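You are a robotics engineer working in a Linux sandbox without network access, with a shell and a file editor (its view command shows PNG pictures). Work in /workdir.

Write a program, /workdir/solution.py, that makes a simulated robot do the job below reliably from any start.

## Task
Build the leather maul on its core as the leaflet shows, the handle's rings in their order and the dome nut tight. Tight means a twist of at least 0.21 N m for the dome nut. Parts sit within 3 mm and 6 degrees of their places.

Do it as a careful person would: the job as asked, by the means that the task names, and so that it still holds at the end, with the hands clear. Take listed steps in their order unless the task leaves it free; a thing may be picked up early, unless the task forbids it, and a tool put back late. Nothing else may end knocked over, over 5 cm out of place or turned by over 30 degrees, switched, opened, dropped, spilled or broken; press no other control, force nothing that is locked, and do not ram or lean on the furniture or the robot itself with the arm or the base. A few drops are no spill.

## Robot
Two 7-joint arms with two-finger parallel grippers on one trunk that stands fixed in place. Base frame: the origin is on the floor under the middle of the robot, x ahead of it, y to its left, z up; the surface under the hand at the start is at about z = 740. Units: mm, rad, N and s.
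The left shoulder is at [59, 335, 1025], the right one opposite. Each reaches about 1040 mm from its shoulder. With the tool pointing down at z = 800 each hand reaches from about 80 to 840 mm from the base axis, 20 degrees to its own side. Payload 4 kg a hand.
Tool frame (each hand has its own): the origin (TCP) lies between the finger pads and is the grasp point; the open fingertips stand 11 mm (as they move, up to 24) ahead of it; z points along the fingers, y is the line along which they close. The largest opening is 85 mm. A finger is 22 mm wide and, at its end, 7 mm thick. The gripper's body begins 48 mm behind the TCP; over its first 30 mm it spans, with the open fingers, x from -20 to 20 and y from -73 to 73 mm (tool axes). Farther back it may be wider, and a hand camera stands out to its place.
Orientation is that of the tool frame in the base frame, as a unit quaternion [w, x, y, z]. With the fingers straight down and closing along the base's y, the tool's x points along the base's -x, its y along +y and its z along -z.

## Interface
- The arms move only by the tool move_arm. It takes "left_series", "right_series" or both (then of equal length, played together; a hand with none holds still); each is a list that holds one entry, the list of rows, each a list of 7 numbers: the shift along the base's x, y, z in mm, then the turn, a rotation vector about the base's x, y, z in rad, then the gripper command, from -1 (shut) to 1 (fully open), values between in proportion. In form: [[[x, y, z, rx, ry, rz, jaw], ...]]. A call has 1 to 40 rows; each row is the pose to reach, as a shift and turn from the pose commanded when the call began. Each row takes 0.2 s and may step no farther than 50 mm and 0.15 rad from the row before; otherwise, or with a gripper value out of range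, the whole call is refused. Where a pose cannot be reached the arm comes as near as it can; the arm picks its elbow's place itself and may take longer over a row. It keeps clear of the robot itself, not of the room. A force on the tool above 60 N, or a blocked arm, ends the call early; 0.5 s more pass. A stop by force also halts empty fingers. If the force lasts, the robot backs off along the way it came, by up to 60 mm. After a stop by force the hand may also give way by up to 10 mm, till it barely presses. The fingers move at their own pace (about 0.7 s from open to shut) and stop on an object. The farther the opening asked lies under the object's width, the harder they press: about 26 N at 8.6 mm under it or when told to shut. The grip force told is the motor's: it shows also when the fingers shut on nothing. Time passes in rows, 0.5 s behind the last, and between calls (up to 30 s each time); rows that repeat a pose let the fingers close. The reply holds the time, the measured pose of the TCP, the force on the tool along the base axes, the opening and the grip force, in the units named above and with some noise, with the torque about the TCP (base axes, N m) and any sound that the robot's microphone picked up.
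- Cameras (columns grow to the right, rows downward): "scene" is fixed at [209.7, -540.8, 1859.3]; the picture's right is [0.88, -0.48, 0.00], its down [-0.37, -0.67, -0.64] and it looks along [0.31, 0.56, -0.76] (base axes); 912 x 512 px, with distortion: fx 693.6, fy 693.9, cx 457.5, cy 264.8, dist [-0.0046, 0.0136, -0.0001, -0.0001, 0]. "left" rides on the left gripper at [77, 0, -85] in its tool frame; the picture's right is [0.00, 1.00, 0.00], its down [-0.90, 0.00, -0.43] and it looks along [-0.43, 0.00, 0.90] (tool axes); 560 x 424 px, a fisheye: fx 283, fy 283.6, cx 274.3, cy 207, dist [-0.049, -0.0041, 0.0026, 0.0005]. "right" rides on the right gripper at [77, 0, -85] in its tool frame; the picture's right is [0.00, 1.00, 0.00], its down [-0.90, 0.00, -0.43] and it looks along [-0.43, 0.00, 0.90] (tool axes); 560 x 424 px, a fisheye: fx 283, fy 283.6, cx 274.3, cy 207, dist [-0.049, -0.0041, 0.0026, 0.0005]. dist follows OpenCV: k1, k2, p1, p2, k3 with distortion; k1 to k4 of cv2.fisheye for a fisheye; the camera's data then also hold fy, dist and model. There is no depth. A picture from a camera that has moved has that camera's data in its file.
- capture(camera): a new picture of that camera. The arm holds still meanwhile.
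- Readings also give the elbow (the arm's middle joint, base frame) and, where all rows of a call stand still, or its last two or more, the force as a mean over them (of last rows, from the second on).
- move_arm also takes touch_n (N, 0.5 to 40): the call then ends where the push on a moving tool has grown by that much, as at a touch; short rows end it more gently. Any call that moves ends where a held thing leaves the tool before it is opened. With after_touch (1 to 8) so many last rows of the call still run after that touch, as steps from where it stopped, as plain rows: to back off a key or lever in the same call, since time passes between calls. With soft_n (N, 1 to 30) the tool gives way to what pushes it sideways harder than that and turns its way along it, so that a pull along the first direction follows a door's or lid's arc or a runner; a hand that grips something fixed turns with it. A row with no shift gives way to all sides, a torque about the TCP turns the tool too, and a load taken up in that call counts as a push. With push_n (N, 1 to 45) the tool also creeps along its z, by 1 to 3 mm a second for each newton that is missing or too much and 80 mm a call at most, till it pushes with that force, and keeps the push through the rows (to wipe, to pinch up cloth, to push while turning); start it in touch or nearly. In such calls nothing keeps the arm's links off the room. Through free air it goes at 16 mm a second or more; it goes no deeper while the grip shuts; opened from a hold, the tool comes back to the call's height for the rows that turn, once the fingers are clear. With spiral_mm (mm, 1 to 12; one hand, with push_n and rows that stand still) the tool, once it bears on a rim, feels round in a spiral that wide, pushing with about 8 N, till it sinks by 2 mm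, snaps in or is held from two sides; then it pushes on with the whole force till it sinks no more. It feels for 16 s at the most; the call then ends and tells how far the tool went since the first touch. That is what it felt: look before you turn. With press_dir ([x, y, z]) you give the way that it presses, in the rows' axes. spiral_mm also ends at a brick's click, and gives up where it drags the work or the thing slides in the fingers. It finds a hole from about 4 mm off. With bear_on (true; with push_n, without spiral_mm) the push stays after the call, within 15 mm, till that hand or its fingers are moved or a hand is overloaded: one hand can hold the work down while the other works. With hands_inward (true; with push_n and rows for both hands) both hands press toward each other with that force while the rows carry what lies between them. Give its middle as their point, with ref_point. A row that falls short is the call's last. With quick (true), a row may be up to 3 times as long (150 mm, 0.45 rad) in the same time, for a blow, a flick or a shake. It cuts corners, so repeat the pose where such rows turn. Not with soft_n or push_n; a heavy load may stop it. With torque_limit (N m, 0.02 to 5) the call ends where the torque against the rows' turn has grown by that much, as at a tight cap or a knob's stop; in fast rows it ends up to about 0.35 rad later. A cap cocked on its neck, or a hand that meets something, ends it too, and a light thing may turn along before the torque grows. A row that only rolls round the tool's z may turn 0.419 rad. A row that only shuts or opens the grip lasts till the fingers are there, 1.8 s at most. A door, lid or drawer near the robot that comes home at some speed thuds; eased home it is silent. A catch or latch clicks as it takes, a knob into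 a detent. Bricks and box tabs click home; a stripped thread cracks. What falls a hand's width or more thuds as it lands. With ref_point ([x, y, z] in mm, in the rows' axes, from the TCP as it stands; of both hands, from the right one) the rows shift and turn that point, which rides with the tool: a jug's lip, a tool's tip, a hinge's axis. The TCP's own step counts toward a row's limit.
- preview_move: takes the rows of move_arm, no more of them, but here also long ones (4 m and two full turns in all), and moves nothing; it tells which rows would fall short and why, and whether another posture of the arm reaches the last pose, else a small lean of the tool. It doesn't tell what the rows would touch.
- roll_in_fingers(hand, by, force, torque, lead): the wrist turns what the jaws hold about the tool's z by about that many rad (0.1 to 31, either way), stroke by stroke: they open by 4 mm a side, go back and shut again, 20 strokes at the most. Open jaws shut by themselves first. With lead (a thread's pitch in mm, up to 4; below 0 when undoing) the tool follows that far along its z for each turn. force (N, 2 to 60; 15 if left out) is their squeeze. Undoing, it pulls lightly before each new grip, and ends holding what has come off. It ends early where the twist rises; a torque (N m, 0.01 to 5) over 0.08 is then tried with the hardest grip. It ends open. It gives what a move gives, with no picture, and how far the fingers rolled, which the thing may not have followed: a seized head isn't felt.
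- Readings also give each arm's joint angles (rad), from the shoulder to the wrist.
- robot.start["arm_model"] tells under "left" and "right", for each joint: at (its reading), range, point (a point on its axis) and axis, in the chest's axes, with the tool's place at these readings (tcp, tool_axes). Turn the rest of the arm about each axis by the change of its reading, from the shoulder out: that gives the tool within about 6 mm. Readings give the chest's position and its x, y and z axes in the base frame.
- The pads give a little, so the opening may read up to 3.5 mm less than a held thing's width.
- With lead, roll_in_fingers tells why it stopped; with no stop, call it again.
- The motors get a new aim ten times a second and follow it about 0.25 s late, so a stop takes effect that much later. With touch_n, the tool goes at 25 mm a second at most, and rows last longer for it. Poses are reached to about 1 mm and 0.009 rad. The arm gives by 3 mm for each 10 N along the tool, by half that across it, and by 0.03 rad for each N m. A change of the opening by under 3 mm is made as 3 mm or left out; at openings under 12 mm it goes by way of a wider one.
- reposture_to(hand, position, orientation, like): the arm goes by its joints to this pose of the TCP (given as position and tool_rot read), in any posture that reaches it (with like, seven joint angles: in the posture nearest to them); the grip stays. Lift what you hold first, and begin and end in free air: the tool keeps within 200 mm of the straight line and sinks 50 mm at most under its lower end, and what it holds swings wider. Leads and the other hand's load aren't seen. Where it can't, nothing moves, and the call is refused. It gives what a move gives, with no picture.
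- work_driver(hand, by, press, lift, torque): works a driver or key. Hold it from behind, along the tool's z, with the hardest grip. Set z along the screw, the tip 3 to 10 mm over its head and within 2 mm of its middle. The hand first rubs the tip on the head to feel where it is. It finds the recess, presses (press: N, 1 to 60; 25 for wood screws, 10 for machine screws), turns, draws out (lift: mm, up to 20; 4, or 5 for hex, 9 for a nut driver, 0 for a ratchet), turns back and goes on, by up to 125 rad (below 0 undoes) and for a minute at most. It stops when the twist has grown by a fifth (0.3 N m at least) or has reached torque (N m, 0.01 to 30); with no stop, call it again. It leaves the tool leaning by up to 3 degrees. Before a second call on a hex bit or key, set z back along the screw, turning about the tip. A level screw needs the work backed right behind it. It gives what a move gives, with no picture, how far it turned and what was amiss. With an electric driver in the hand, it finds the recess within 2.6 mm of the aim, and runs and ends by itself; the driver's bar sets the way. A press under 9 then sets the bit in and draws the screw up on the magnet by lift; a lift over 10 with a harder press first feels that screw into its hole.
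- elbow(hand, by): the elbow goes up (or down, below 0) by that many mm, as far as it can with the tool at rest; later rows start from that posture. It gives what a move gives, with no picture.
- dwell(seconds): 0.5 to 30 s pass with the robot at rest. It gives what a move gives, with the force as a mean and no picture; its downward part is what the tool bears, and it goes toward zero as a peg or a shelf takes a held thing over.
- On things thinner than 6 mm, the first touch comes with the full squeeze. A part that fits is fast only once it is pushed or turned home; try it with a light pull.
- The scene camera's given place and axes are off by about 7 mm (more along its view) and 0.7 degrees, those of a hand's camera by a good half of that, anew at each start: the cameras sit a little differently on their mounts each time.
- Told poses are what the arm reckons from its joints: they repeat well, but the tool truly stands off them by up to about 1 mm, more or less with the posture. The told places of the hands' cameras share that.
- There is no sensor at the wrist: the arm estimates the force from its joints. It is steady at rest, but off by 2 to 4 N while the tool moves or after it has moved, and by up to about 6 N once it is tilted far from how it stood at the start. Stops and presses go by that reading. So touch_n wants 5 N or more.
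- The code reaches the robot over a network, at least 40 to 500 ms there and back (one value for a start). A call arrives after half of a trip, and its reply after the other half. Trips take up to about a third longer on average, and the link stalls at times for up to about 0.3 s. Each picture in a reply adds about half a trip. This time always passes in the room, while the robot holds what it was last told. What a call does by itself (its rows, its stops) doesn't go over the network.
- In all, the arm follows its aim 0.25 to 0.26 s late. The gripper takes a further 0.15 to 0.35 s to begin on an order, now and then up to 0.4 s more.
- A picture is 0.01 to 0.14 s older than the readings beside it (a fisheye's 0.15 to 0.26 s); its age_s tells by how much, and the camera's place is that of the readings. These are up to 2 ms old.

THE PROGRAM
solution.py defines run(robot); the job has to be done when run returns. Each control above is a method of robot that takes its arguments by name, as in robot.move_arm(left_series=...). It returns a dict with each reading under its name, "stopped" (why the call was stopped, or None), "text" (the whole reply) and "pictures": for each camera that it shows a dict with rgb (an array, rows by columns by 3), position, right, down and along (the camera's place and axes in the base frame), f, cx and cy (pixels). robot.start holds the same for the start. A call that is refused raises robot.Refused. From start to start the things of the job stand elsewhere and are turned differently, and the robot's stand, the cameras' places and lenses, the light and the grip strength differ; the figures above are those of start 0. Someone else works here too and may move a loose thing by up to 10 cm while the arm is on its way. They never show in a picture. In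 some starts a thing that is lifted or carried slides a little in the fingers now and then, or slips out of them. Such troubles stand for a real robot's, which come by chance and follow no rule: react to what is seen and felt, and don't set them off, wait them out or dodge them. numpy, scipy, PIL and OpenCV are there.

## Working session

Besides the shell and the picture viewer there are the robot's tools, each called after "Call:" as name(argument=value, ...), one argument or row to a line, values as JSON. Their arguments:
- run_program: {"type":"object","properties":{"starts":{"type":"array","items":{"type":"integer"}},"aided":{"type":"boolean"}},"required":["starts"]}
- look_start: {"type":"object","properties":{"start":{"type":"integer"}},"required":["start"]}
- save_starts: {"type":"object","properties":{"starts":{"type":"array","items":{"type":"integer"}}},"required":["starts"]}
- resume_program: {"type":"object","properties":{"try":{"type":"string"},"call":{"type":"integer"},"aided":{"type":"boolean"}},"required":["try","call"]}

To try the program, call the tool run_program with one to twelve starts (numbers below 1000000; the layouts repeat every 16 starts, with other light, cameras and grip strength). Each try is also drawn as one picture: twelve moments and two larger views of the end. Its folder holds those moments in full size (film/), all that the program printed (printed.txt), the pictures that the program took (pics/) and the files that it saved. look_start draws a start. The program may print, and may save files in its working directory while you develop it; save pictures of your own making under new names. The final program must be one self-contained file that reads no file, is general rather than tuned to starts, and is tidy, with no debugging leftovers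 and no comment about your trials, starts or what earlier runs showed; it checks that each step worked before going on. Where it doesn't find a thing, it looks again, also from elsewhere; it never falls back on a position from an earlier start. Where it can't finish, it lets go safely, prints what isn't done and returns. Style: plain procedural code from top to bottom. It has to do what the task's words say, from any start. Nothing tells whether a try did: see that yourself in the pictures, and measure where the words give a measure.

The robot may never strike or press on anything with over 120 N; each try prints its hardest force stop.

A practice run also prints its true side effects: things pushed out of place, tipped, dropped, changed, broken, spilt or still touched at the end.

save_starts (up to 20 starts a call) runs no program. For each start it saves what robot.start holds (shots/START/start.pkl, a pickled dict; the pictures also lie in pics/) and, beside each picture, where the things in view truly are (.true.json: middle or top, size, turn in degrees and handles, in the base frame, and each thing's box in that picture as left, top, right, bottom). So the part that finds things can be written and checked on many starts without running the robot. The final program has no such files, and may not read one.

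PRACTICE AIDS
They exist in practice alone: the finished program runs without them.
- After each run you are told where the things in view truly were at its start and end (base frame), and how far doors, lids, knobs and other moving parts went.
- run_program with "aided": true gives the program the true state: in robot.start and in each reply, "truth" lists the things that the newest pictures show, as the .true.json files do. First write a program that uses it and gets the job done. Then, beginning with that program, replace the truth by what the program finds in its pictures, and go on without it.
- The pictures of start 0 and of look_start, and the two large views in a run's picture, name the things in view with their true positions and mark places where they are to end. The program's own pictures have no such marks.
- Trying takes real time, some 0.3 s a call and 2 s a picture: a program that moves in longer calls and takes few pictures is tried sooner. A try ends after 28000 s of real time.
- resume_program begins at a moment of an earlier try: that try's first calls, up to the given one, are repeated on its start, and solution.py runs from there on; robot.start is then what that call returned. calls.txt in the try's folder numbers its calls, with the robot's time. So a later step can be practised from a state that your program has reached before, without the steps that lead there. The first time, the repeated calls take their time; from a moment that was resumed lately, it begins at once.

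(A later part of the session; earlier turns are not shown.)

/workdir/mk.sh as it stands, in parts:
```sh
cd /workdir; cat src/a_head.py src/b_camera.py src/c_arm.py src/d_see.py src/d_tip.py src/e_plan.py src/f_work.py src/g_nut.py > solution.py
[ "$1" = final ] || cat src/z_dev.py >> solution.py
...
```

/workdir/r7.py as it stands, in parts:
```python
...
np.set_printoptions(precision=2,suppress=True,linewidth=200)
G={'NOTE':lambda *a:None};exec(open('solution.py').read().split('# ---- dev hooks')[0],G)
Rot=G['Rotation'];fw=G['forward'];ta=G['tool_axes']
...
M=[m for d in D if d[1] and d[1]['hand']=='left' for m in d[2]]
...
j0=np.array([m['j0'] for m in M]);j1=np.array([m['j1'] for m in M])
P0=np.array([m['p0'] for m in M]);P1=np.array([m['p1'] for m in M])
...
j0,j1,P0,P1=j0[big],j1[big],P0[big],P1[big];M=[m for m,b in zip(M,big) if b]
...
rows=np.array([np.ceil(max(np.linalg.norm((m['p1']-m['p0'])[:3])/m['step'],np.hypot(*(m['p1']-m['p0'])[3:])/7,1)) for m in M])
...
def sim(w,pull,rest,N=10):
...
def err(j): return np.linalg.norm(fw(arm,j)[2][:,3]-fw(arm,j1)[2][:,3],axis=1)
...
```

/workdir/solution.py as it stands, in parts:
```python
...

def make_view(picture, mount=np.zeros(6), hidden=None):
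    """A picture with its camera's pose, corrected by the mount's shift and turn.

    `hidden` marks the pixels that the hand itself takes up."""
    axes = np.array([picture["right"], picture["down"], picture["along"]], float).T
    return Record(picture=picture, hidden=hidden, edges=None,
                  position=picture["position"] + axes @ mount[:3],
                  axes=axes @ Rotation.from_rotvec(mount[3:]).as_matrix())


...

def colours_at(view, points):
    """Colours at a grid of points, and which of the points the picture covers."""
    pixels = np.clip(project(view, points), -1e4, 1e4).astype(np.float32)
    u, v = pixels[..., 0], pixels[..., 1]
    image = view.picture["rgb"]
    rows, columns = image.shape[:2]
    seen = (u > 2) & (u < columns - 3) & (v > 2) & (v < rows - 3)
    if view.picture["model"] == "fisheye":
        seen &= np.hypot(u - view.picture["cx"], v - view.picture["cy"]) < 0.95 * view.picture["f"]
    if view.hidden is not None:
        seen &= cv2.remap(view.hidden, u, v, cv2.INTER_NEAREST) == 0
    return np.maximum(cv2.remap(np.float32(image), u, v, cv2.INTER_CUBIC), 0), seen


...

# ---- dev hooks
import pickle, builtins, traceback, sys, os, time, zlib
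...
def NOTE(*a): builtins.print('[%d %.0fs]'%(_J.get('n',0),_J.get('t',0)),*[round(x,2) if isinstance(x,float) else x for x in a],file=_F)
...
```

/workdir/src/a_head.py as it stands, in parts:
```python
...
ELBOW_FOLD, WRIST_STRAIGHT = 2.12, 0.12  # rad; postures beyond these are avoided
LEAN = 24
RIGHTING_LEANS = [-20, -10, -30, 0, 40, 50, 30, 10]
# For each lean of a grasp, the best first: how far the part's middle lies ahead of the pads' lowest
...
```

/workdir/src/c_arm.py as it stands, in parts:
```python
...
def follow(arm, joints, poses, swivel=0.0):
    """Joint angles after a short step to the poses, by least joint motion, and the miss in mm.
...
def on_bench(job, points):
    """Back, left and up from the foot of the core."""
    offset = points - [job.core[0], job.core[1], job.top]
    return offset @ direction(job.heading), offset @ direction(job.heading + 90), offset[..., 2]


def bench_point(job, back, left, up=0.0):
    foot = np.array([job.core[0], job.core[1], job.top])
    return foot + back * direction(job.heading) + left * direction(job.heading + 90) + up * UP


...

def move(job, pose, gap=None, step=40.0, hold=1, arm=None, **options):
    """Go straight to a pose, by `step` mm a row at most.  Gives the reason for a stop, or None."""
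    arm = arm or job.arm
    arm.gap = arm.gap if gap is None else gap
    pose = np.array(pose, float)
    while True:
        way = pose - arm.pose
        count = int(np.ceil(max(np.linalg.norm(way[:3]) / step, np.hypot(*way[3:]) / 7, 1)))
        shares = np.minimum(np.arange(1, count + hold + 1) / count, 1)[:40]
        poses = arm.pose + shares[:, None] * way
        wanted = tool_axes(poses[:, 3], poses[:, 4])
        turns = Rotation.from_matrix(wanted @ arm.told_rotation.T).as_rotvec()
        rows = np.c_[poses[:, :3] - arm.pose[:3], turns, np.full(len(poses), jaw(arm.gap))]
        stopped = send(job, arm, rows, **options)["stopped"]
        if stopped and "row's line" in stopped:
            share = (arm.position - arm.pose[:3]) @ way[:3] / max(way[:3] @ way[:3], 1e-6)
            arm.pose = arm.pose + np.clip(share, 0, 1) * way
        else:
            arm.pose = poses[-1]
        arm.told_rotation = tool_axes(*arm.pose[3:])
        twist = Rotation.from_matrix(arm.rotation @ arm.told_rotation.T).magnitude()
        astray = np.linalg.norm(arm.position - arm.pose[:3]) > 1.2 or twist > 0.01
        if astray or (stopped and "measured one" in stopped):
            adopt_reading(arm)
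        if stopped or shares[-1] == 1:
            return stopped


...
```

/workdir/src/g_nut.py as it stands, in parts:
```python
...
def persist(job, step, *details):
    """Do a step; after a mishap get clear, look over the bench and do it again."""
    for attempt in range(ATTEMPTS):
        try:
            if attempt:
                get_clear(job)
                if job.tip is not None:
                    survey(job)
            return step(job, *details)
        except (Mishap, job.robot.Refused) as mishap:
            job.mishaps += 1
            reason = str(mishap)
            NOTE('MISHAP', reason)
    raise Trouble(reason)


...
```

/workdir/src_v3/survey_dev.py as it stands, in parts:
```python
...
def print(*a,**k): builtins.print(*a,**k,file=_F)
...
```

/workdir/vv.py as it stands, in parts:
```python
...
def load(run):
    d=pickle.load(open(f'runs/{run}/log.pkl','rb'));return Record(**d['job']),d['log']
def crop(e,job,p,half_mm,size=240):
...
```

```bash
cd /workdir; sed -n '1,/^show(.plain/p' r7.py > r8.py; cat >> r8.py <<'EOF'
j=sim(np.ones(7),np.zeros(7),np.zeros(7));e=err(j)
for i in np.argsort(-e)[:30]:
    m=M[i];print(m['run'],m['n'],'err %.0f'%e[i],'rows',rows[i],'dh %.0f'%(m['p1'][3]-m['p0'][3]),'j0',j0[i],'j1',j1[i],'lean pred %.0f true %.0f'%(G['elbow_lean'](arm,j[i]),G['elbow_lean'](arm,j1[i])))
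EOF
python r8.py | tail -30
```

```text
030_start40 130 err 85 rows 13.0 dh 85 j0 [-0.02  0.8   0.13  1.55 -0.71  0.8   1.77] j1 [ 1.59  0.22  1.65  1.99 -0.14  0.78 -0.23] lean pred -15 true -96
030_start51 252 err 82 rows 23.0 dh 156 j0 [-0.47  0.71 -0.04  1.66 -0.26  1.12  2.62] j1 [ 1.17  0.49  1.25  1.77 -0.25  0.88 -0.59] lean pred -75 true -149
028_start42 231 err 81 rows 24.0 dh -167 j0 [ 0.8   0.17  0.43  1.86  0.16  0.75 -0.56] j1 [-0.36  0.63 -0.46  1.95  0.14  1.02  2.69] lean pred -3 true 78
030_start51 245 err 80 rows 18.0 dh -123 j0 [ 0.88  0.08  0.5   1.97  0.24  0.75 -0.64] j1 [-0.47  0.6  -0.06  1.59 -0.24  1.29  2.57] lean pred -69 true 9
030_start40 121 err 76 rows 10.0 dh -66 j0 [ 1.13  0.13  0.67  1.93  0.16  0.74 -0.55] j1 [-0.31  0.81 -0.38  1.51 -0.18  0.72  1.36] lean pred -8 true 68
028_start42 269 err 72 rows 27.0 dh -188 j0 [ 0.82  0.17  0.45  1.86  0.15  0.75 -0.55] j1 [-0.05  0.65 -0.52  1.92  0.18  1.05  2.65] lean pred 20 true 90
027_start34 96 err 68 rows 27.0 dh 182 j0 [ 0.17  0.66 -0.03  1.77 -0.27  1.07  2.66] j1 [ 1.34  0.54  1.28  1.73 -0.32  0.91 -0.53] lean pred -103 true -161
028_start46 76 err 65 rows 22.0 dh 148 j0 [ 0.02  0.34  0.07  1.73 -0.44  1.24  2.09] j1 [ 1.29  0.46  0.86  1.64  0.06  1.05 -1.25] lean pred -40 true -102
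028_start46 41 err 53 rows 14.0 dh 98 j0 [-0.14  0.35 -0.05  1.29 -0.36  1.31  1.14] j1 [ 1.14  0.37  0.62  1.55  0.21  1.17 -1.35] lean pred -12 true -64
028_start45 145 err 47 rows 6.0 dh 40 j0 [ 0.8   0.15  0.33  1.88  0.2   0.75 -0.59] j1 [ 1.42  0.74  0.68  1.79 -0.02  0.73 -1.55] lean pred -75 true -119
030_start53 84 err 43 rows 9.0 dh -59 j0 [ 0.62  0.05  0.09  1.75  0.23  0.98 -0.6 ] j1 [-0.15  0.85 -0.43  0.89 -0.02  1.2   0.95] lean pred 11 true 52
030_start48 177 err 41 rows 7.0 dh 43 j0 [ 0.56  0.12  0.04  1.92  0.29  0.76 -0.68] j1 [ 1.2   0.68  0.4   1.78  0.25  0.76 -1.8 ] lean pred -29 true -69
028_start42 250 err 39 rows 6.0 dh -21 j0 [ 0.82  0.17  0.45  1.86  0.15  0.76 -0.54] j1 [-0.17  0.52 -0.07  1.45 -0.19  0.8   0.54] lean pred -30 true 10
027_start36 54 err 39 rows 8.0 dh -38 j0 [ 0.95  0.02  0.3   1.79  0.24  0.98 -0.61] j1 [ 0.1   0.67 -0.1   1.2  -0.22  0.95  0.72] lean pred -24 true 15
028_start46 68 err 39 rows 14.0 dh -94 j0 [ 0.99  0.05  0.24  1.99  0.29  0.75 -0.7 ] j1 [ 0.04  0.35  0.09  1.73 -0.46  1.25  2.1 ] lean pred -47 true -9
028_start43 9 err 39 rows 5.0 dh -24 j0 [ 1.72  0.02  1.    1.99  0.44  1.05 -1.47] j1 [ 0.74  0.29  0.49  1.72  0.05  0.78 -0.45] lean pred -82 true -45
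030_start40 67 err 38 rows 11.0 dh -70 j0 [ 0.61  0.06  0.09  1.74  0.24  0.99 -0.61] j1 [-0.13  0.9  -0.44  0.79 -0.03  1.32  1.12] lean pred 13 true 50
027_start32 178 err 38 rows 7.0 dh 43 j0 [ 0.67  0.12  0.17  1.92  0.26  0.76 -0.65] j1 [ 1.26  0.7   0.5   1.78  0.16  0.74 -1.72] lean pred -49 true -85
028_start40 68 err 37 rows 11.0 dh -70 j0 [ 0.61  0.06  0.1   1.74  0.22  0.98 -0.59] j1 [-0.13  0.9  -0.42  0.79 -0.05  1.32  1.13] lean pred 12 true 48
030_start51 209 err 37 rows 5.0 dh -24 j0 [ 1.55  0.07  0.87  1.95  0.4   1.03 -1.41] j1 [ 0.66  0.32  0.39  1.67  0.07  0.79 -0.46] lean pred -73 true -38
030_start52 55 err 37 rows 8.0 dh -38 j0 [ 1.25  0.    0.61  1.8   0.24  0.98 -0.61] j1 [ 0.25  0.65  0.16  1.21 -0.43  0.99  0.85] lean pred -57 true -22
028_start42 10 err 36 rows 5.0 dh -24 j0 [ 1.91  0.05  1.22  1.98  0.4   1.03 -1.4 ] j1 [ 0.81  0.31  0.59  1.71 -0.02  0.78 -0.39] lean pred -90 true -56
028_start46 33 err 36 rows 14.0 dh -98 j0 [ 1.22  0.55  0.9   1.53 -0.04  1.06 -1.13] j1 [-0.13  0.4  -0.04  1.51 -0.4   1.06  1.25] lean pred -30 true 5
028_start42 193 err 36 rows 5.0 dh -25 j0 [ 1.35 -0.02  0.67  2.02  0.48  1.08 -1.54] j1 [ 0.56  0.25  0.33  1.76  0.14  0.77 -0.52] lean pred -61 true -26
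027_start38 121 err 34 rows 6.0 dh 41 j0 [ 0.53  0.12  0.01  1.91  0.29  0.77 -0.68] j1 [ 1.03  0.69  0.39  1.77  0.28  0.69 -1.65] lean pred -33 true -66
027_start39 199 err 34 rows 6.0 dh 33 j0 [ 0.56  0.2   0.19  1.81  0.22  0.77 -0.6 ] j1 [ 1.16  0.7   0.54  1.78  0.12  0.67 -1.51] lean pred -60 true -93
028_start41 258 err 31 rows 20.0 dh 135 j0 [ 0.39  0.43  0.27  1.18 -0.11  1.54  2.17] j1 [ 0.26 -0.2  -0.23  2.    0.2   0.98 -0.62] lean pred 5 true -26
030_start51 229 err 27 rows 7.0 dh -44 j0 [ 0.87  0.07  0.49  1.97  0.24  0.74 -0.63] j1 [ 0.07  0.73 -0.24  1.64 -0.04  0.4   0.48] lean pred 15 true 42
030_start48 72 err 25 rows 13.0 dh -90 j0 [ 0.62  0.06  0.09  1.75  0.24  0.98 -0.6 ] j1 [-0.09  1.05 -0.43  0.46 -0.04  1.62  1.46] lean pred 9 true 32
030_start52 146 err 25 rows 13.0 dh -89 j0 [ 0.99  0.07  0.36  1.97  0.26  0.75 -0.66] j1 [ 0.29  0.72 -0.46  1.76 -0.13  0.51  1.17] lean pred 57 true 82
```

```bash
cd /workdir; sed -n '1,/^show(.plain/p' r7.py > r8.py; cat >> r8.py <<'EOF'
j=j0.copy();peak=np.zeros_like(j);N=30
for t in np.linspace(0,1,N+1)[1:]:
    n=G['follow'](arm,j,P0+(P1-P0)*t)[0];peak=np.maximum(peak,abs(n-j)*N/rows[:,None]);j=n
e=err(j)
for k in range(7):
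    print('joint',k+1,end=': ')
    for lo,hi in((0,.05),(.05,.1),(.1,.125),(.125,.15),(.15,.175),(.175,.2),(.2,.25),(.25,.3),(.3,9)):
        s=(peak[:,k]>=lo)&(peak[:,k]<hi)
        if s.any(): print('%.3f n%d %.0f/%.0f |'%(lo,s.sum(),e[s].mean(),e[s].max()),end=' ')
    print()
pk=peak.max(1)
for i in np.argsort(-e)[:25]: print(round(e[i]),peak[i])
EOF
python r8.py | tail -33
```

```text
plain mean 3.3 p90 5.5 p99 39.0 max 85.0
joint 1: 0.000 n753 2/28 | 0.050 n520 4/78 | 0.100 n80 6/45 | 0.125 n23 12/79 | 0.150 n9 21/86 | 0.175 n4 30/72 | 0.200 n3 4/8 | 0.300 n2 2/4 | 
joint 2: 0.000 n513 3/79 | 0.050 n706 3/86 | 0.100 n115 4/45 | 0.125 n25 4/39 | 0.150 n17 5/23 | 0.175 n8 2/5 | 0.200 n3 4/6 | 0.250 n2 12/14 | 0.300 n5 4/8 | 
joint 3: 0.000 n1123 3/78 | 0.050 n245 5/79 | 0.100 n21 11/86 | 0.125 n1 7/7 | 0.150 n1 6/6 | 0.175 n1 1/1 | 0.200 n1 4/4 | 0.300 n1 0/0 | 
joint 4: 0.000 n431 3/74 | 0.050 n486 4/86 | 0.100 n235 2/72 | 0.125 n97 3/35 | 0.150 n39 2/7 | 0.175 n23 2/5 | 0.200 n41 5/39 | 0.250 n16 2/5 | 0.300 n26 5/23 | 
joint 5: 0.000 n864 2/14 | 0.050 n370 4/61 | 0.100 n60 12/78 | 0.125 n44 9/79 | 0.150 n34 5/74 | 0.175 n9 20/86 | 0.200 n7 5/8 | 0.250 n4 3/5 | 0.300 n2 4/7 | 
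joint 6: 0.000 n476 3/70 | 0.050 n663 3/86 | 0.100 n131 3/37 | 0.125 n52 5/39 | 0.150 n24 2/6 | 0.175 n18 3/23 | 0.200 n15 3/22 | 0.250 n5 4/6 | 0.300 n10 5/14 | 
joint 7: 0.000 n426 2/7 | 0.050 n365 2/14 | 0.100 n178 2/7 | 0.125 n123 2/9 | 0.150 n95 2/8 | 0.175 n67 2/11 | 0.200 n101 11/70 | 0.250 n33 23/86 | 0.300 n6 33/74 | 
86 [0.15 0.07 0.11 0.09 0.18 0.1  0.29]
79 [0.13 0.04 0.08 0.07 0.13 0.08 0.28]
78 [0.08 0.03 0.03 0.06 0.12 0.06 0.27]
74 [0.08 0.05 0.02 0.05 0.16 0.08 0.32]
72 [0.18 0.08 0.11 0.11 0.18 0.1  0.33]
70 [0.07 0.03 0.03 0.05 0.11 0.05 0.24]
63 [0.07 0.04 0.02 0.06 0.12 0.07 0.26]
61 [0.1  0.05 0.08 0.06 0.1  0.07 0.23]
53 [0.08 0.05 0.02 0.09 0.1  0.09 0.24]
45 [0.11 0.1  0.03 0.07 0.11 0.04 0.32]
39 [0.1  0.13 0.04 0.21 0.12 0.13 0.26]
38 [0.09 0.09 0.03 0.06 0.11 0.03 0.28]
38 [0.15 0.08 0.05 0.12 0.13 0.06 0.26]
37 [0.17 0.07 0.09 0.08 0.14 0.11 0.27]
37 [0.11 0.06 0.06 0.07 0.08 0.09 0.23]
37 [0.06 0.04 0.04 0.05 0.13 0.08 0.29]
36 [0.15 0.06 0.07 0.08 0.12 0.09 0.24]
35 [0.09 0.09 0.03 0.06 0.12 0.05 0.3 ]
35 [0.11 0.1  0.06 0.14 0.13 0.1  0.24]
35 [0.2  0.09 0.1  0.08 0.13 0.12 0.28]
35 [0.09 0.12 0.04 0.21 0.1  0.13 0.24]
34 [0.14 0.07 0.07 0.08 0.13 0.1  0.25]
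34 [0.09 0.12 0.04 0.21 0.1  0.13 0.23]
33 [0.14 0.1  0.07 0.14 0.17 0.08 0.28]
32 [0.1  0.09 0.04 0.05 0.09 0.05 0.24]
```

```bash
cd /workdir; cp -r src src_v4; python - <<'EOF'
import re
p='src/c_arm.py';s=open(p).read()
s=s.replace('''def move(job, pose, gap=None''','''def row_count(arm, way, step):
    """The rows for a straight move: enough to keep the last joint slow, or the elbow swings out."""
    count = int(np.ceil(max(np.linalg.norm(way[:3]) / step, np.hypot(*way[3:]) / 7, 1)))
    joints = [arm.joints[None]]
    for share in np.arange(1, count + 1) / count:
        joints.append(follow(arm, joints[-1], (arm.pose + share * way)[None])[0])
    fastest = abs(np.diff(np.vstack(joints)[:, 6])).max()
    return int(np.ceil(count * np.clip(fastest / ROLL_STEP, 1, 2)))


def move(job, pose, gap=None''')
s=s.replace('''        count = int(np.ceil(max(np.linalg.norm(way[:3]) / step, np.hypot(*way[3:]) / 7, 1)))
        shares''','''        count = row_count(arm, way, step)
        shares''')
open(p,'w').write(s)
p='src/a_head.py';s=open(p).read()
s=s.replace('''LEAN = 24
''','''ROLL_STEP = 0.17  # rad a row, for the last joint
LEAN = 24
''')
open(p,'w').write(s)
p='src/g_nut.py';s=open(p).read()
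s=s.replace("""            NOTE('MISHAP', reason)
""","""            print(f"Setback: {reason}.")
            NOTE('MISHAP', reason)
""")
open(p,'w').write(s)
EOF
grep -n "move(job.*gap=\|hold=" src/*.py
cat > lf.py <<'EOF'
import pickle,numpy as np,cv2,glob
G={'NOTE':lambda *a:None};exec(open('solution.py').read().split('# ---- dev hooks')[0],G)
tiles=[]
for s in range(32,48):
    run=glob.glob(f'runs/02[78]_start{s}')[-1]
    L=pickle.load(open(run+'/log.pkl','rb'));job=G['Record'](**L['job'])
    foot,slant=job.leaflet
    o=G['bench_point'](job,foot,0);a=G['direction'](job.heading+slant);l=G['direction'](job.heading+slant+90)
    up=0.5*a+0.866*G['UP']
    v,u=np.mgrid[310:-10:-1.0,190:-190:-1.0]
    grid=o+v[...,None]*up+u[...,None]*l
    best=None
    for e in L['log'][:40]:
        view=G['make_view'](e['picture'],job.mount);rgb,seen=G['colours_at'](view,grid)
        px=G['project'](view,grid[[60,60,260,260],[90,290,290,90]])
        sc=seen[30:290,60:320].mean()**4*cv2.contourArea(np.float32(px))
        if best is None or sc>best[0]: best=(sc,rgb*seen[...,None])
    t=np.uint8(np.clip(best[1],0,255)).copy();cv2.putText(t,str(s),(5,20),0,0.7,(255,0,0),2);tiles.append(t)
cv2.imwrite('v/leaflets.png',np.vstack([np.hstack(tiles[i:i+4]) for i in range(0,16,4)])[...,::-1])
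EOF
python lf.py
```

```text
src/c_arm.py:244:def move(job, pose, gap=None, step=40.0, hold=1, arm=None, **options):
```

View /workdir/v/leaflets.png

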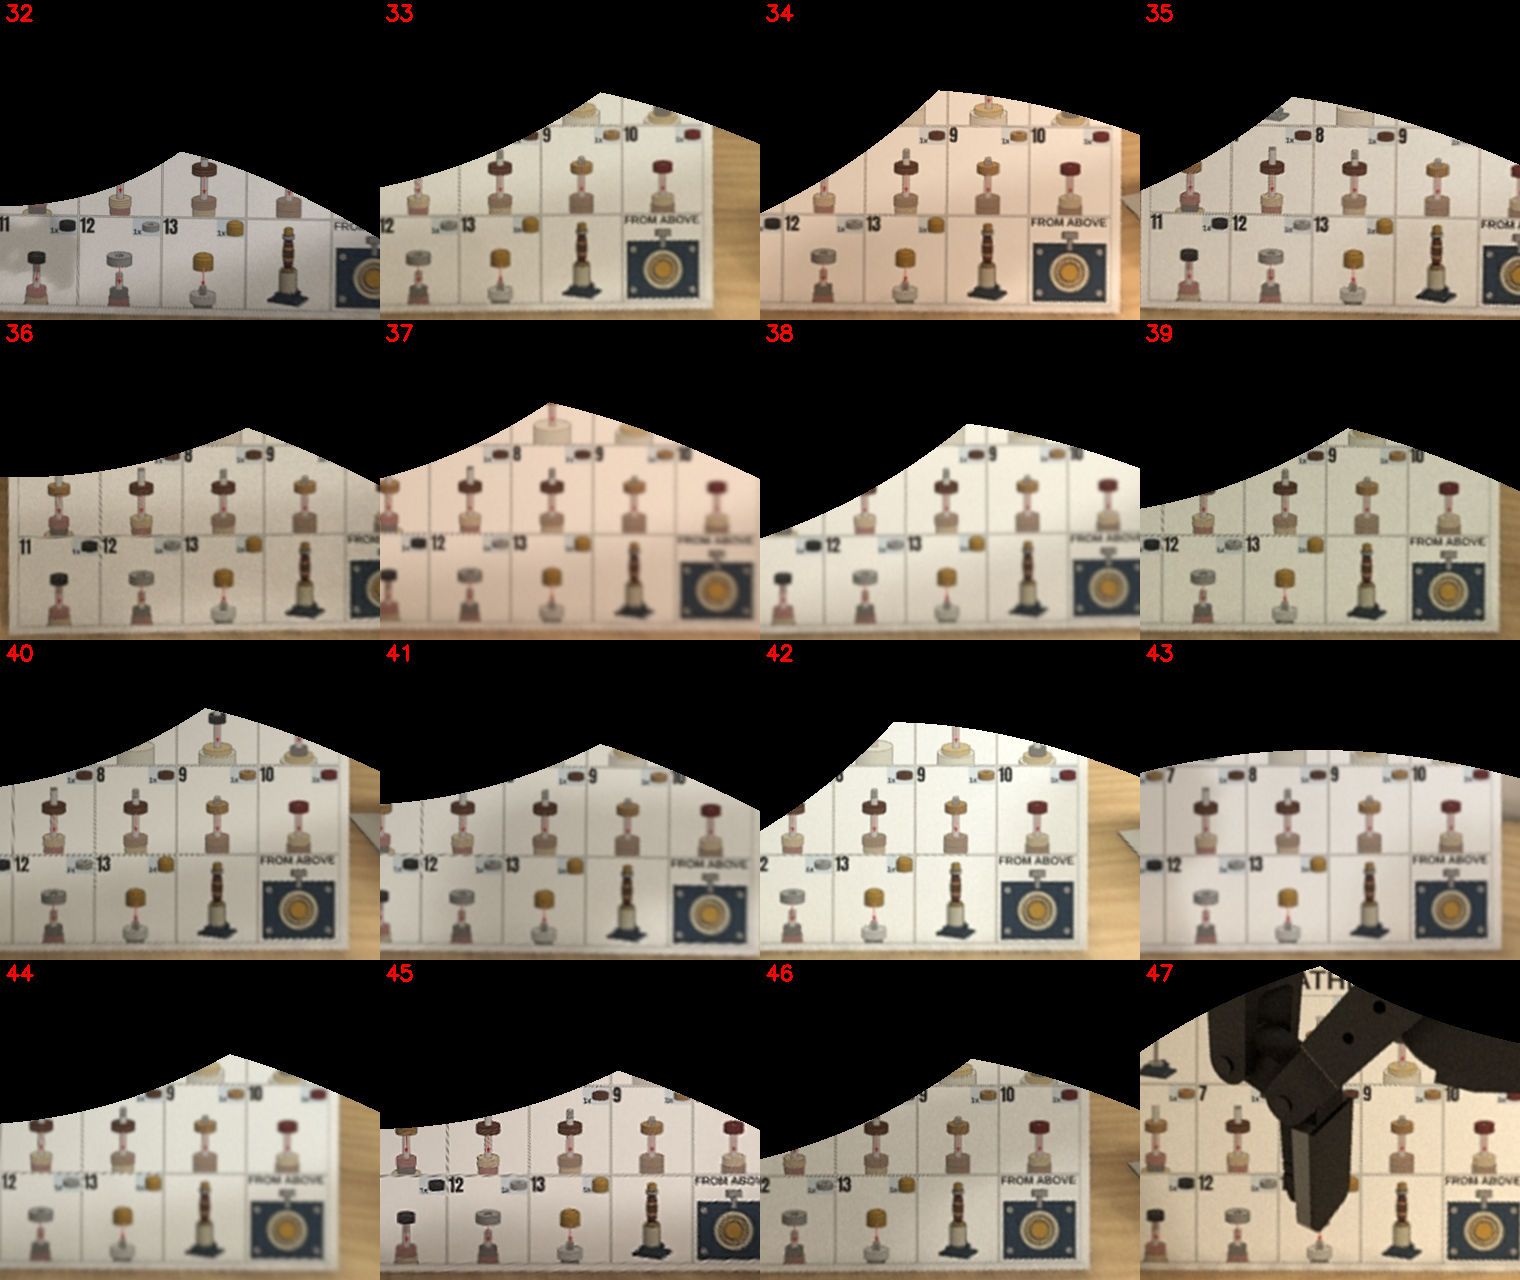

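```bash
cd /workdir; python - <<'EOF'
p='src/c_arm.py';s=open(p).read()
s=s.replace("def move(job, pose, gap=None, step=40.0, hold=1, arm=None, **options):","def move(job, pose, step=40.0, arm=None, **options):")
s=s.replace("    arm.gap = arm.gap if gap is None else gap\n    pose = np.array(pose, float)","    pose = np.array(pose, float)")
s=s.replace("np.arange(1, count + hold + 1) / count","np.arange(1, count + 2) / count")
open(p,'w').write(s)
EOF
grep -n "move(job" src/[c-g]*.py | grep -v "step=\|arm=" 
cat > mk.sh <<'EOF'
cd /workdir; cat src/a_head.py src/b_camera.py src/c_arm.py src/d_see.py src/d_tip.py src/e_plan.py src/f_work.py src/g_nut.py > solution.py
if [ "$1" = final ]; then sed -i '/^ *NOTE(/d' solution.py; else cat src/z_dev.py >> solution.py; fi
python -m py_compile solution.py
EOF
sh mk.sh final; python chk.py; grep -n "NOTE\|truth\|open(" solution.py; wc solution.py; awk 'length>105' solution.py | wc -l; python -m pyflakes solution.py 2>&1 | head
```

```text
src/c_arm.py:312:            stopped = move(job, pose)
undefined set()
unused {'_'}
874:    """Whether a part that was seen as a circle is not in truth lying on its side or its dome."""
 1556  8925 69976 solution.py
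4
python3.13: No module named pyflakes
```

```bash
cd /workdir; sed -i 's/is not in truth lying on its side/is not really lying on its side/' src/d_tip.py; sh mk.sh final; awk 'length>105 {print FNR": "$0}' solution.py; md5sum solution.py
```

```text
33: TWISTS = [0.32] * 3 + [0.28] * 2 + [0.25] * 2 + [0.23] * 3 + [0.22] * 4  # N m, in turn while the pads slip
677:             open_bench = np.hypot(back, left) > 42 and left > -300 and behind_leaflet(job, back, left) < 0
846:     fits = {sign: minimize(cost, np.zeros(5), (sign,), "Nelder-Mead", options=options) for sign in (1, -1)}
1338:         found.append(find_disc(view, *((centre, HOLE_RADIUS, 3) if fit > 0.4 else (guess, HOLE_RADIUS, 8))))
986590cd635af00baf9376e60dbe2bd3  solution.py
```

Call:
run_program(
  starts=[104,105,106,107,108,109,110,111],
)

```text
start 104: the program ran to its end; ended at 772 s after 247 calls; force stops 0; side effects: none; picture: runs/031_start104/film.png
truly, at the start (base frame, mm): nylon maul head middle [526.0, 51.0, 772.0], turned 54.0 degrees; brass guard middle [507.0, 239.0, 744.0], turned -157.0 degrees; black leather ring middle [569.0, -72.0, 746.0], turned 102.0 degrees; red leather ring middle [541.0, 147.0, 746.0], turned 122.0 degrees; beige leather ring middle [611.0, 59.0, 746.0], turned -31.0 degrees; brown leather ring middle [637.0, 261.0, 746.0], turned -167.0 degrees; brown leather ring middle [715.0, 358.0, 746.0], turned 138.0 degrees; beige leather ring middle [499.0, 375.0, 746.0], turned 110.0 degrees; red leather ring middle [508.0, 301.0, 746.0], turned -115.0 degrees; black leather ring middle [734.0, 197.0, 746.0], turned 55.0 degrees; steel pommel middle [449.0, -8.0, 746.0], turned -93.0 degrees; dome nut middle [686.0, 3.0, 751.0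], turned -60.0 degrees; brass k type middle [488.0, -120.0, 751.0], turned -90.0 degrees; brass i type middle [488.0, -175.0, 751.0], turned -90.0 degrees; brass r type middle [568.0, -120.0, 751.0], turned -90.0 degrees
truly, at the end (base frame, mm): nylon maul head middle [639.0, 170.0, 806.0], turned 50.0 degrees; brass guard middle [639.0, 170.0, 842.0], turned 129.0 degrees; black leather ring middle [637.0, 170.0, 935.0], turned -164.0 degrees; red leather ring middle [638.0, 169.0, 864.0], turned 87.0 degrees; beige leather ring middle [638.0, 170.0, 876.0], turned -20.0 degrees; brown leather ring middle [638.0, 170.0, 888.0], turned -96.0 degrees; brown leather ring middle [638.0, 170.0, 900.0], turned 120.0 degrees; beige leather ring middle [638.0, 170.0, 912.0], turned 19.0 degrees; red leather ring middle [638.0, 170.0, 923.0], turned 164.0 degrees; black leather ring middle [638.0, 170.0, 852.0], turned 81.0 degrees; steel pommel middle [638.0, 170.0, 947.0], turned -105.0 degrees; dome nut middle [638.0, 170.0, 965.0], turned -166.0 degrees; brass k type middle [488.0, -120.0, 751.0], turned -90.0 degrees; brass r type middle [568.0, -120.0, 751.0], turned -90.0 degrees
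The maul is built and its nut is tight.

start 105: the program ran to its end; ended at 1122 s after 369 calls; force stops 0; side effects: none; picture: runs/031_start105/film.png
truly, at the start (base frame, mm): nylon maul head middle [579.0, 400.0, 772.0], turned 153.0 degrees; brass guard middle [679.0, 101.0, 744.0], turned 94.0 degrees; black leather ring middle [414.0, 362.0, 746.0], turned -21.0 degrees; red leather ring middle [353.0, 164.0, 746.0], turned 122.0 degrees; beige leather ring middle [595.0, 45.0, 746.0], turned 43.0 degrees; brown leather ring middle [489.0, 378.0, 746.0], turned 78.0 degrees; brown leather ring middle [514.0, 127.0, 746.0], turned -119.0 degrees; beige leather ring middle [463.0, 202.0, 746.0], turned 134.0 degrees; red leather ring middle [376.0, 220.0, 746.0], turned -104.0 degrees; black leather ring middle [652.0, 210.0, 746.0], turned -32.0 degrees; steel pommel middle [438.0, 16.0, 746.0], turned 104.0 degrees; dome nut middle [422.0, 129.0, 751.0], turned -112.0 degrees; brass k type middle [388.0, -70.0, 751.0], turned -90.0 degrees; brass r type middle [468.0, -70.0, 751.0], turned -90.0 degrees; brass i type middle [388.0, -125.0, 751.0], turned -90.0 degrees; brass w type middle [548.0, -70.0, 751.0], turned -90.0 degrees
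truly, at the end (base frame, mm): nylon maul head middle [538.0, 220.0, 806.0], turned 129.0 degrees; brass guard middle [539.0, 220.0, 842.0], turned 92.0 degrees; black leather ring middle [538.0, 220.0, 935.0], turned -119.0 degrees; red leather ring middle [538.0, 220.0, 924.0], turned 49.0 degrees; beige leather ring middle [538.0, 220.0, 912.0], turned 48.0 degrees; brown leather ring middle [538.0, 220.0, 888.0], turned 19.0 degrees; brown leather ring middle [538.0, 220.0, 900.0], turned -127.0 degrees; beige leather ring middle [538.0, 220.0, 876.0], turned 120.0 degrees; red leather ring middle [538.0, 220.0, 864.0], turned -178.0 degrees; black leather ring middle [538.0, 220.0, 852.0], turned -85.0 degrees; steel pommel middle [538.0, 220.0, 947.0], turned 122.0 degrees; dome nut middle [538.0, 220.0, 965.0], turned 42.0 degrees; collar middle [353.0, -578.0, 748.0], turned 110.0 degrees; brass k type middle [388.0, -70.0, 751.0], turned -90.0 degrees; brass r type middle [468.0, -70.0, 751.0], turned -90.0 degrees; order box right front ear middle [380.0, -727.0, 741.0], turned to -0.0 degrees (shut 90.0, open 0.0)
truly, parts that move: order box right front ear turns from 90 (shut) to 0 (open) degrees: -0 at the start, -0 to -0 on the way, -0 at the end
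Setback: the head part is not where it was.
Setback: the nut part has slipped.
Setback: the nut part has slipped.
The maul is built and its nut is tight.

start 106: the program ran to its end; ended at 982 s after 306 calls; force stops 0; side effects: none; picture: runs/031_start106/film.png
truly, at the start (base frame, mm): nylon maul head middle [413.0, 367.0, 772.0], turned 28.0 degrees; brass guard middle [654.0, 172.0, 744.0], turned -166.0 degrees; black leather ring middle [342.0, 313.0, 746.0], turned -54.0 degrees; red leather ring middle [367.0, 468.0, 746.0], turned -85.0 degrees; beige leather ring middle [611.0, 428.0, 746.0], turned 8.0 degrees; brown leather ring middle [372.0, 568.0, 746.0], turned -33.0 degrees; brown leather ring middle [396.0, 119.0, 746.0], turned -127.0 degrees; beige leather ring middle [339.0, 391.0, 746.0], turned 163.0 degrees; red leather ring middle [664.0, 229.0, 746.0], turned 85.0 degrees; black leather ring middle [445.0, 225.0, 746.0], turned -19.0 degrees; steel pommel middle [675.0, 355.0, 746.0], turned 83.0 degrees; dome nut middle [328.0, 213.0, 751.0], turned -39.0 degrees; brass r type middle [468.0, 30.0, 751.0], turned -90.0 degrees; brass k type middle [388.0, 30.0, 751.0], turned -90.0 degrees; brass w type middle [548.0, 30.0, 751.0], turned -90.0 degrees; brass i type middle [388.0, -25.0, 751.0], turned -90.0 degrees
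truly, at the end (base frame, mm): nylon maul head middle [538.0, 320.0, 806.0], turned -34.0 degrees; brass guard middle [538.0, 320.0, 842.0], turned -140.0 degrees; black leather ring middle [538.0, 320.0, 935.0], turned -154.0 degrees; red leather ring middle [539.0, 320.0, 864.0], turned 169.0 degrees; beige leather ring middle [538.0, 319.0, 876.0], turned -2.0 degrees; brown leather ring middle [537.0, 320.0, 900.0], turned -101.0 degrees; brown leather ring middle [538.0, 319.0, 888.0], turned -126.0 degrees; beige leather ring middle [539.0, 320.0, 912.0], turned 68.0 degrees; red leather ring middle [538.0, 320.0, 923.0], turned 103.0 degrees; black leather ring middle [539.0, 320.0, 852.0], turned -34.0 degrees; steel pommel middle [538.0, 320.0, 947.0], turned -176.0 degrees; dome nut middle [538.0, 320.0, 965.0], turned 83.0 degrees; brass k type middle [388.0, 30.0, 751.0], turned -90.0 degrees; order box right front ear middle [380.0, -627.0, 741.0], turned to -0.0 degrees (shut 90.0, open 0.0); brass r type middle [468.0, 30.0, 751.0], turned -90.0 degrees; collar middle [353.0, -478.0, 748.0], turned 110.0 degrees
truly, parts that move: order box right front ear turns from 90 (shut) to 0 (open) degrees: -0 at the start, -0 to -0 on the way, -0 at the end
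Setback: the fingers missed the guard part.
Setback: the arm did not get through (stopped in row 3 (left hand): the held thing left the tool; the commanded pose is now the measured one).
The maul is built and its nut is tight.

start 107: the program ran to its end; ended at 739 s after 251 calls; force stops 0; side effects: none; picture: runs/031_start107/film.png
truly, at the start (base frame, mm): nylon maul head middle [482.0, 557.0, 772.0], turned -93.0 degrees; brass guard middle [618.0, 152.0, 744.0], turned 142.0 degrees; black leather ring middle [653.0, 261.0, 746.0], turned 76.0 degrees; red leather ring middle [652.0, 418.0, 746.0], turned -150.0 degrees; beige leather ring middle [335.0, 144.0, 746.0], turned -35.0 degrees; brown leather ring middle [501.0, 430.0, 746.0], turned -38.0 degrees; brown leather ring middle [486.0, 114.0, 746.0], turned -94.0 degrees; beige leather ring middle [580.0, 252.0, 746.0], turned 172.0 degrees; red leather ring middle [429.0, 253.0, 746.0], turned 11.0 degrees; black leather ring middle [620.0, 310.0, 746.0], turned 132.0 degrees; steel pommel middle [410.0, 358.0, 746.0], turned -47.0 degrees; dome nut middle [494.0, 172.0, 751.0], turned 51.0 degrees; brass k type middle [388.0, 30.0, 751.0], turned -90.0 degrees; brass i type middle [388.0, -25.0, 751.0], turned -90.0 degrees; brass r type middle [468.0, 30.0, 751.0], turned -90.0 degrees; end stop middle [388.0, -118.0, 747.0], turned -90.0 degrees
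truly, at the end (base frame, mm): nylon maul head middle [538.0, 320.0, 806.0], turned -121.0 degrees; brass guard middle [538.0, 320.0, 842.0], turned -146.0 degrees; black leather ring middle [538.0, 320.0, 935.0], turned 141.0 degrees; red leather ring middle [539.0, 320.0, 924.0], turned -86.0 degrees; beige leather ring middle [538.0, 320.0, 912.0], turned -83.0 degrees; brown leather ring middle [538.0, 320.0, 888.0], turned -101.0 degrees; brown leather ring middle [538.0, 320.0, 900.0], turned -68.0 degrees; beige leather ring middle [538.0, 320.0, 876.0], turned 140.0 degrees; red leather ring middle [538.0, 320.0, 864.0], turned -19.0 degrees; black leather ring middle [538.0, 320.0, 852.0], turned 54.0 degrees; steel pommel middle [538.0, 320.0, 947.0], turned -103.0 degrees; dome nut middle [538.0, 320.0, 965.0], turned 4.0 degrees; order box right front ear middle [380.0, -627.0, 741.0], turned to -0.0 degrees (shut 90.0, open 0.0); brass r type middle [468.0, 30.0, 751.0], turned -90.0 degrees; collar middle [353.0, -478.0, 748.0], turned 110.0 degrees
truly, parts that move: order box right front ear turns from 90 (shut) to 0 (open) degrees: -0 at the start, -0 to -0 on the way, -0 at the end
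The maul is built and its nut is tight.

start 108: the program ran to its end; ended at 731 s after 250 calls; force stops 0; side effects: none; picture: runs/031_start108/film.png
truly, at the start (base frame, mm): nylon maul head middle [547.0, 382.0, 772.0], turned 145.0 degrees; brass guard middle [603.0, -49.0, 744.0], turned 45.0 degrees; black leather ring middle [515.0, 221.0, 746.0], turned -39.0 degrees; red leather ring middle [639.0, 33.0, 746.0], turned -108.0 degrees; beige leather ring middle [695.0, 272.0, 746.0], turned -85.0 degrees; brown leather ring middle [485.0, -59.0, 746.0], turned 40.0 degrees; brown leather ring middle [485.0, 119.0, 746.0], turned 138.0 degrees; beige leather ring middle [635.0, 415.0, 746.0], turned 39.0 degrees; red leather ring middle [756.0, 122.0, 746.0], turned 144.0 degrees; black leather ring middle [764.0, -38.0, 746.0], turned -145.0 degrees; steel pommel middle [767.0, 241.0, 746.0], turned 122.0 degrees; dome nut middle [535.0, 18.0, 751.0], turned -151.0 degrees; brass k type middle [488.0, -120.0, 751.0], turned -90.0 degrees; brass i type middle [488.0, -175.0, 751.0], turned -90.0 degrees
truly, at the end (base frame, mm): nylon maul head middle [638.0, 170.0, 806.0], turned 74.0 degrees; brass guard middle [638.0, 170.0, 842.0], turned 84.0 degrees; black leather ring middle [638.0, 170.0, 852.0], turned -101.0 degrees; red leather ring middle [638.0, 169.0, 923.0], turned -97.0 degrees; beige leather ring middle [637.0, 170.0, 876.0], turned -103.0 degrees; brown leather ring middle [638.0, 170.0, 900.0], turned 116.0 degrees; brown leather ring middle [638.0, 170.0, 888.0], turned 88.0 degrees; beige leather ring middle [639.0, 170.0, 912.0], turned 5.0 degrees; red leather ring middle [638.0, 169.0, 864.0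], turned 138.0 degrees; black leather ring middle [637.0, 170.0, 935.0], turned -123.0 degrees; steel pommel middle [639.0, 170.0, 947.0], turned 124.0 degrees; dome nut middle [638.0, 170.0, 965.0], turned 107.0 degrees; brass k type middle [488.0, -120.0, 751.0], turned -90.0 degrees; brass r type middle [568.0, -120.0, 751.0], turned -90.0 degrees
The maul is built and its nut is tight.

start 109: the program ran to its end; ended at 781 s after 255 calls; force stops 0; side effects: none; picture: runs/031_start109/film.png
truly, at the start (base frame, mm): nylon maul head middle [710.0, 422.0, 772.0], turned 179.0 degrees; brass guard middle [653.0, 45.0, 744.0], turned -121.0 degrees; black leather ring middle [605.0, 116.0, 746.0], turned -147.0 degrees; red leather ring middle [659.0, 346.0, 746.0], turned 5.0 degrees; beige leather ring middle [574.0, 352.0, 746.0], turned -156.0 degrees; brown leather ring middle [414.0, 25.0, 746.0], turned -59.0 degrees; brown leather ring middle [743.0, 349.0, 746.0], turned -48.0 degrees; beige leather ring middle [537.0, 423.0, 746.0], turned -53.0 degrees; red leather ring middle [517.0, 275.0, 746.0], turned -146.0 degrees; black leather ring middle [531.0, 163.0, 746.0], turned -136.0 degrees; steel pommel middle [444.0, 150.0, 746.0], turned 179.0 degrees; dome nut middle [516.0, 220.0, 751.0], turned 174.0 degrees; brass k type middle [488.0, -70.0, 751.0], turned -90.0 degrees; brass i type middle [488.0, -125.0, 751.0], turned -90.0 degrees; brass r type middle [568.0, -70.0, 751.0], turned -90.0 degrees; end stop middle [488.0, -218.0, 747.0], turned -90.0 degrees
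truly, at the end (base frame, mm): nylon maul head middle [638.0, 220.0, 806.0], turned 180.0 degrees; brass guard middle [638.0, 220.0, 842.0], turned -86.0 degrees; black leather ring middle [638.0, 220.0, 852.0], turned -116.0 degrees; red leather ring middle [638.0, 220.0, 864.0], turned 12.0 degrees; beige leather ring middle [638.0, 220.0, 876.0], turned 167.0 degrees; brown leather ring middle [638.0, 219.0, 900.0], turned -73.0 degrees; brown leather ring middle [638.0, 220.0, 888.0], turned -44.0 degrees; beige leather ring middle [639.0, 220.0, 912.0], turned -105.0 degrees; red leather ring middle [638.0, 220.0, 923.0], turned 169.0 degrees; black leather ring middle [639.0, 220.0, 935.0], turned -158.0 degrees; steel pommel middle [639.0, 219.0, 947.0], turned 134.0 degrees; dome nut middle [638.0, 220.0, 965.0], turned 46.0 degrees; brass k type middle [488.0, -70.0, 751.0], turned -90.0 degrees; brass r type middle [568.0, -70.0, 751.0], turned -90.0 degrees
The maul is built and its nut is tight.

start 110: the program ran to its end; ended at 803 s after 275 calls; force stops 0; side effects: none; picture: runs/031_start110/film.png
truly, at the start (base frame, mm): nylon maul head middle [590.0, 271.0, 772.0], turned -89.0 degrees; brass guard middle [373.0, 241.0, 744.0], turned 104.0 degrees; black leather ring middle [712.0, 130.0, 746.0], turned 41.0 degrees; red leather ring middle [633.0, 118.0, 746.0], turned 92.0 degrees; beige leather ring middle [414.0, 419.0, 746.0], turned 19.0 degrees; brown leather ring middle [459.0, -10.0, 746.0], turned 47.0 degrees; brown leather ring middle [464.0, 337.0, 746.0], turned -89.0 degrees; beige leather ring middle [543.0, 66.0, 746.0], turned 84.0 degrees; red leather ring middle [574.0, -48.0, 746.0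], turned -18.0 degrees; black leather ring middle [443.0, 216.0, 746.0], turned 121.0 degrees; steel pommel middle [635.0, 17.0, 746.0], turned -119.0 degrees; dome nut middle [329.0, 132.0, 751.0], turned 142.0 degrees; brass k type middle [388.0, -120.0, 751.0], turned -90.0 degrees; brass r type middle [468.0, -120.0, 751.0], turned -90.0 degrees; brass i type middle [388.0, -175.0, 751.0], turned -90.0 degrees; brass w type middle [548.0, -120.0, 751.0], turned -90.0 degrees
truly, at the end (base frame, mm): nylon maul head middle [538.0, 169.0, 806.0], turned 8.0 degrees; brass guard middle [539.0, 170.0, 842.0], turned 0.0 degrees; black leather ring middle [538.0, 170.0, 935.0], turned 29.0 degrees; red leather ring middle [539.0, 170.0, 864.0], turned 62.0 degrees; beige leather ring middle [539.0, 170.0, 911.0], turned -85.0 degrees; brown leather ring middle [539.0, 170.0, 900.0], turned 58.0 degrees; brown leather ring middle [538.0, 169.0, 888.0], turned -123.0 degrees; beige leather ring middle [538.0, 170.0, 876.0], turned 115.0 degrees; red leather ring middle [538.0, 170.0, 923.0], turned -32.0 degrees; black leather ring middle [538.0, 170.0, 852.0], turned -91.0 degrees; steel pommel middle [538.0, 170.0, 947.0], turned -122.0 degrees; dome nut middle [538.0, 170.0, 965.0], turned -49.0 degrees; collar middle [353.0, -628.0, 748.0], turned 110.0 degrees; brass r type middle [468.0, -120.0, 751.0], turned -90.0 degrees; purse middle [431.0, -628.0, 749.0], turned -86.0 degrees
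Setback: the fingers missed the brown part.
The maul is built and its nut is tight.

start 111: the program ran to its end; ended at 851 s after 296 calls; force stops 0; side effects: none; picture: runs/031_start111/film.png
truly, at the start (base frame, mm): nylon maul head middle [610.0, -173.0, 772.0], turned -60.0 degrees; brass guard middle [645.0, -256.0, 744.0], turned -99.0 degrees; black leather ring middle [557.0, -393.0, 746.0], turned 56.0 degrees; red leather ring middle [792.0, -346.0, 746.0], turned -92.0 degrees; beige leather ring middle [877.0, -358.0, 746.0], turned -159.0 degrees; brown leather ring middle [776.0, -204.0, 746.0], turned 80.0 degrees; brown leather ring middle [589.0, -543.0, 746.0], turned -97.0 degrees; beige leather ring middle [849.0, -250.0, 746.0], turned -59.0 degrees; red leather ring middle [650.0, -490.0, 746.0], turned -151.0 degrees; black leather ring middle [573.0, -280.0, 746.0], turned 103.0 degrees; steel pommel middle [522.0, -431.0, 746.0], turned -50.0 degrees; dome nut middle [534.0, -317.0, 751.0], turned -3.0 degrees; brass k type middle [366.0, -465.0, 751.0], turned -135.0 degrees; brass i type middle [327.0, -504.0, 751.0], turned -135.0 degrees; end stop middle [262.0, -570.0, 747.0], turned -135.0 degrees; brass r type middle [423.0, -522.0, 751.0], turned -135.0 degrees
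truly, at the end (base frame, mm): nylon maul head middle [678.0, -366.0, 806.0], turned -81.0 degrees; brass guard middle [677.0, -366.0, 842.0], turned -118.0 degrees; black leather ring middle [678.0, -367.0, 935.0], turned 10.0 degrees; red leather ring middle [678.0, -366.0, 864.0], turned -121.0 degrees; beige leather ring middle [677.0, -366.0, 911.0], turned -130.0 degrees; brown leather ring middle [677.0, -366.0, 888.0], turned 33.0 degrees; brown leather ring middle [678.0, -366.0, 900.0], turned -21.0 degrees; beige leather ring middle [678.0, -366.0, 876.0], turned -58.0 degrees; red leather ring middle [678.0, -366.0, 923.0], turned -100.0 degrees; black leather ring middle [678.0, -367.0, 852.0], turned 45.0 degrees; steel pommel middle [678.0, -367.0, 947.0], turned 61.0 degrees; dome nut middle [677.0, -366.0, 965.0], turned -88.0 degrees; brass k type middle [366.0, -465.0, 751.0], turned -135.0 degrees; brass r type middle [423.0, -522.0, 751.0], turned -135.0 degrees; brass w type middle [480.0, -578.0, 751.0], turned -135.0 degrees
Setback: the fingers missed the guard part.
Setback: the brown part has slipped.
The maul is built and its nut is tight.
```

```bash
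cd /workdir; head -5 runs/031_start105/calls.txt | cut -c1-250; for r in runs/031_*; do echo == $r; grep -n "roll_in_fingers" $r/calls.txt | tail -2 | cut -c1-260; done; grep -il "thud\|crack" runs/031_*/*.txt
```

```text
1 4.8 s move_arm
2 7.9 s reposture_to
3 16.3 s reposture_to
4 20.1 s move_arm
5 20.5 s capture
== runs/031_start104
243:243 747.6 s roll_in_fingers
244:244 761.0 s roll_in_fingers
== runs/031_start105
359:359 1080.2 s roll_in_fingers
366:366 1111.0 s roll_in_fingers
== runs/031_start106
296:296 942.2 s roll_in_fingers
303:303 972.0 s roll_in_fingers
== runs/031_start107
241:241 704.5 s roll_in_fingers
248:248 731.2 s roll_in_fingers
== runs/031_start108
240:240 693.9 s roll_in_fingers
247:247 722.2 s roll_in_fingers
== runs/031_start109
245:245 744.3 s roll_in_fingers
252:252 772.6 s roll_in_fingers
== runs/031_start110
265:265 767.8 s roll_in_fingers
272:272 794.6 s roll_in_fingers
== runs/031_start111
292:292 827.0 s roll_in_fingers
293:293 840.2 s roll_in_fingers
```

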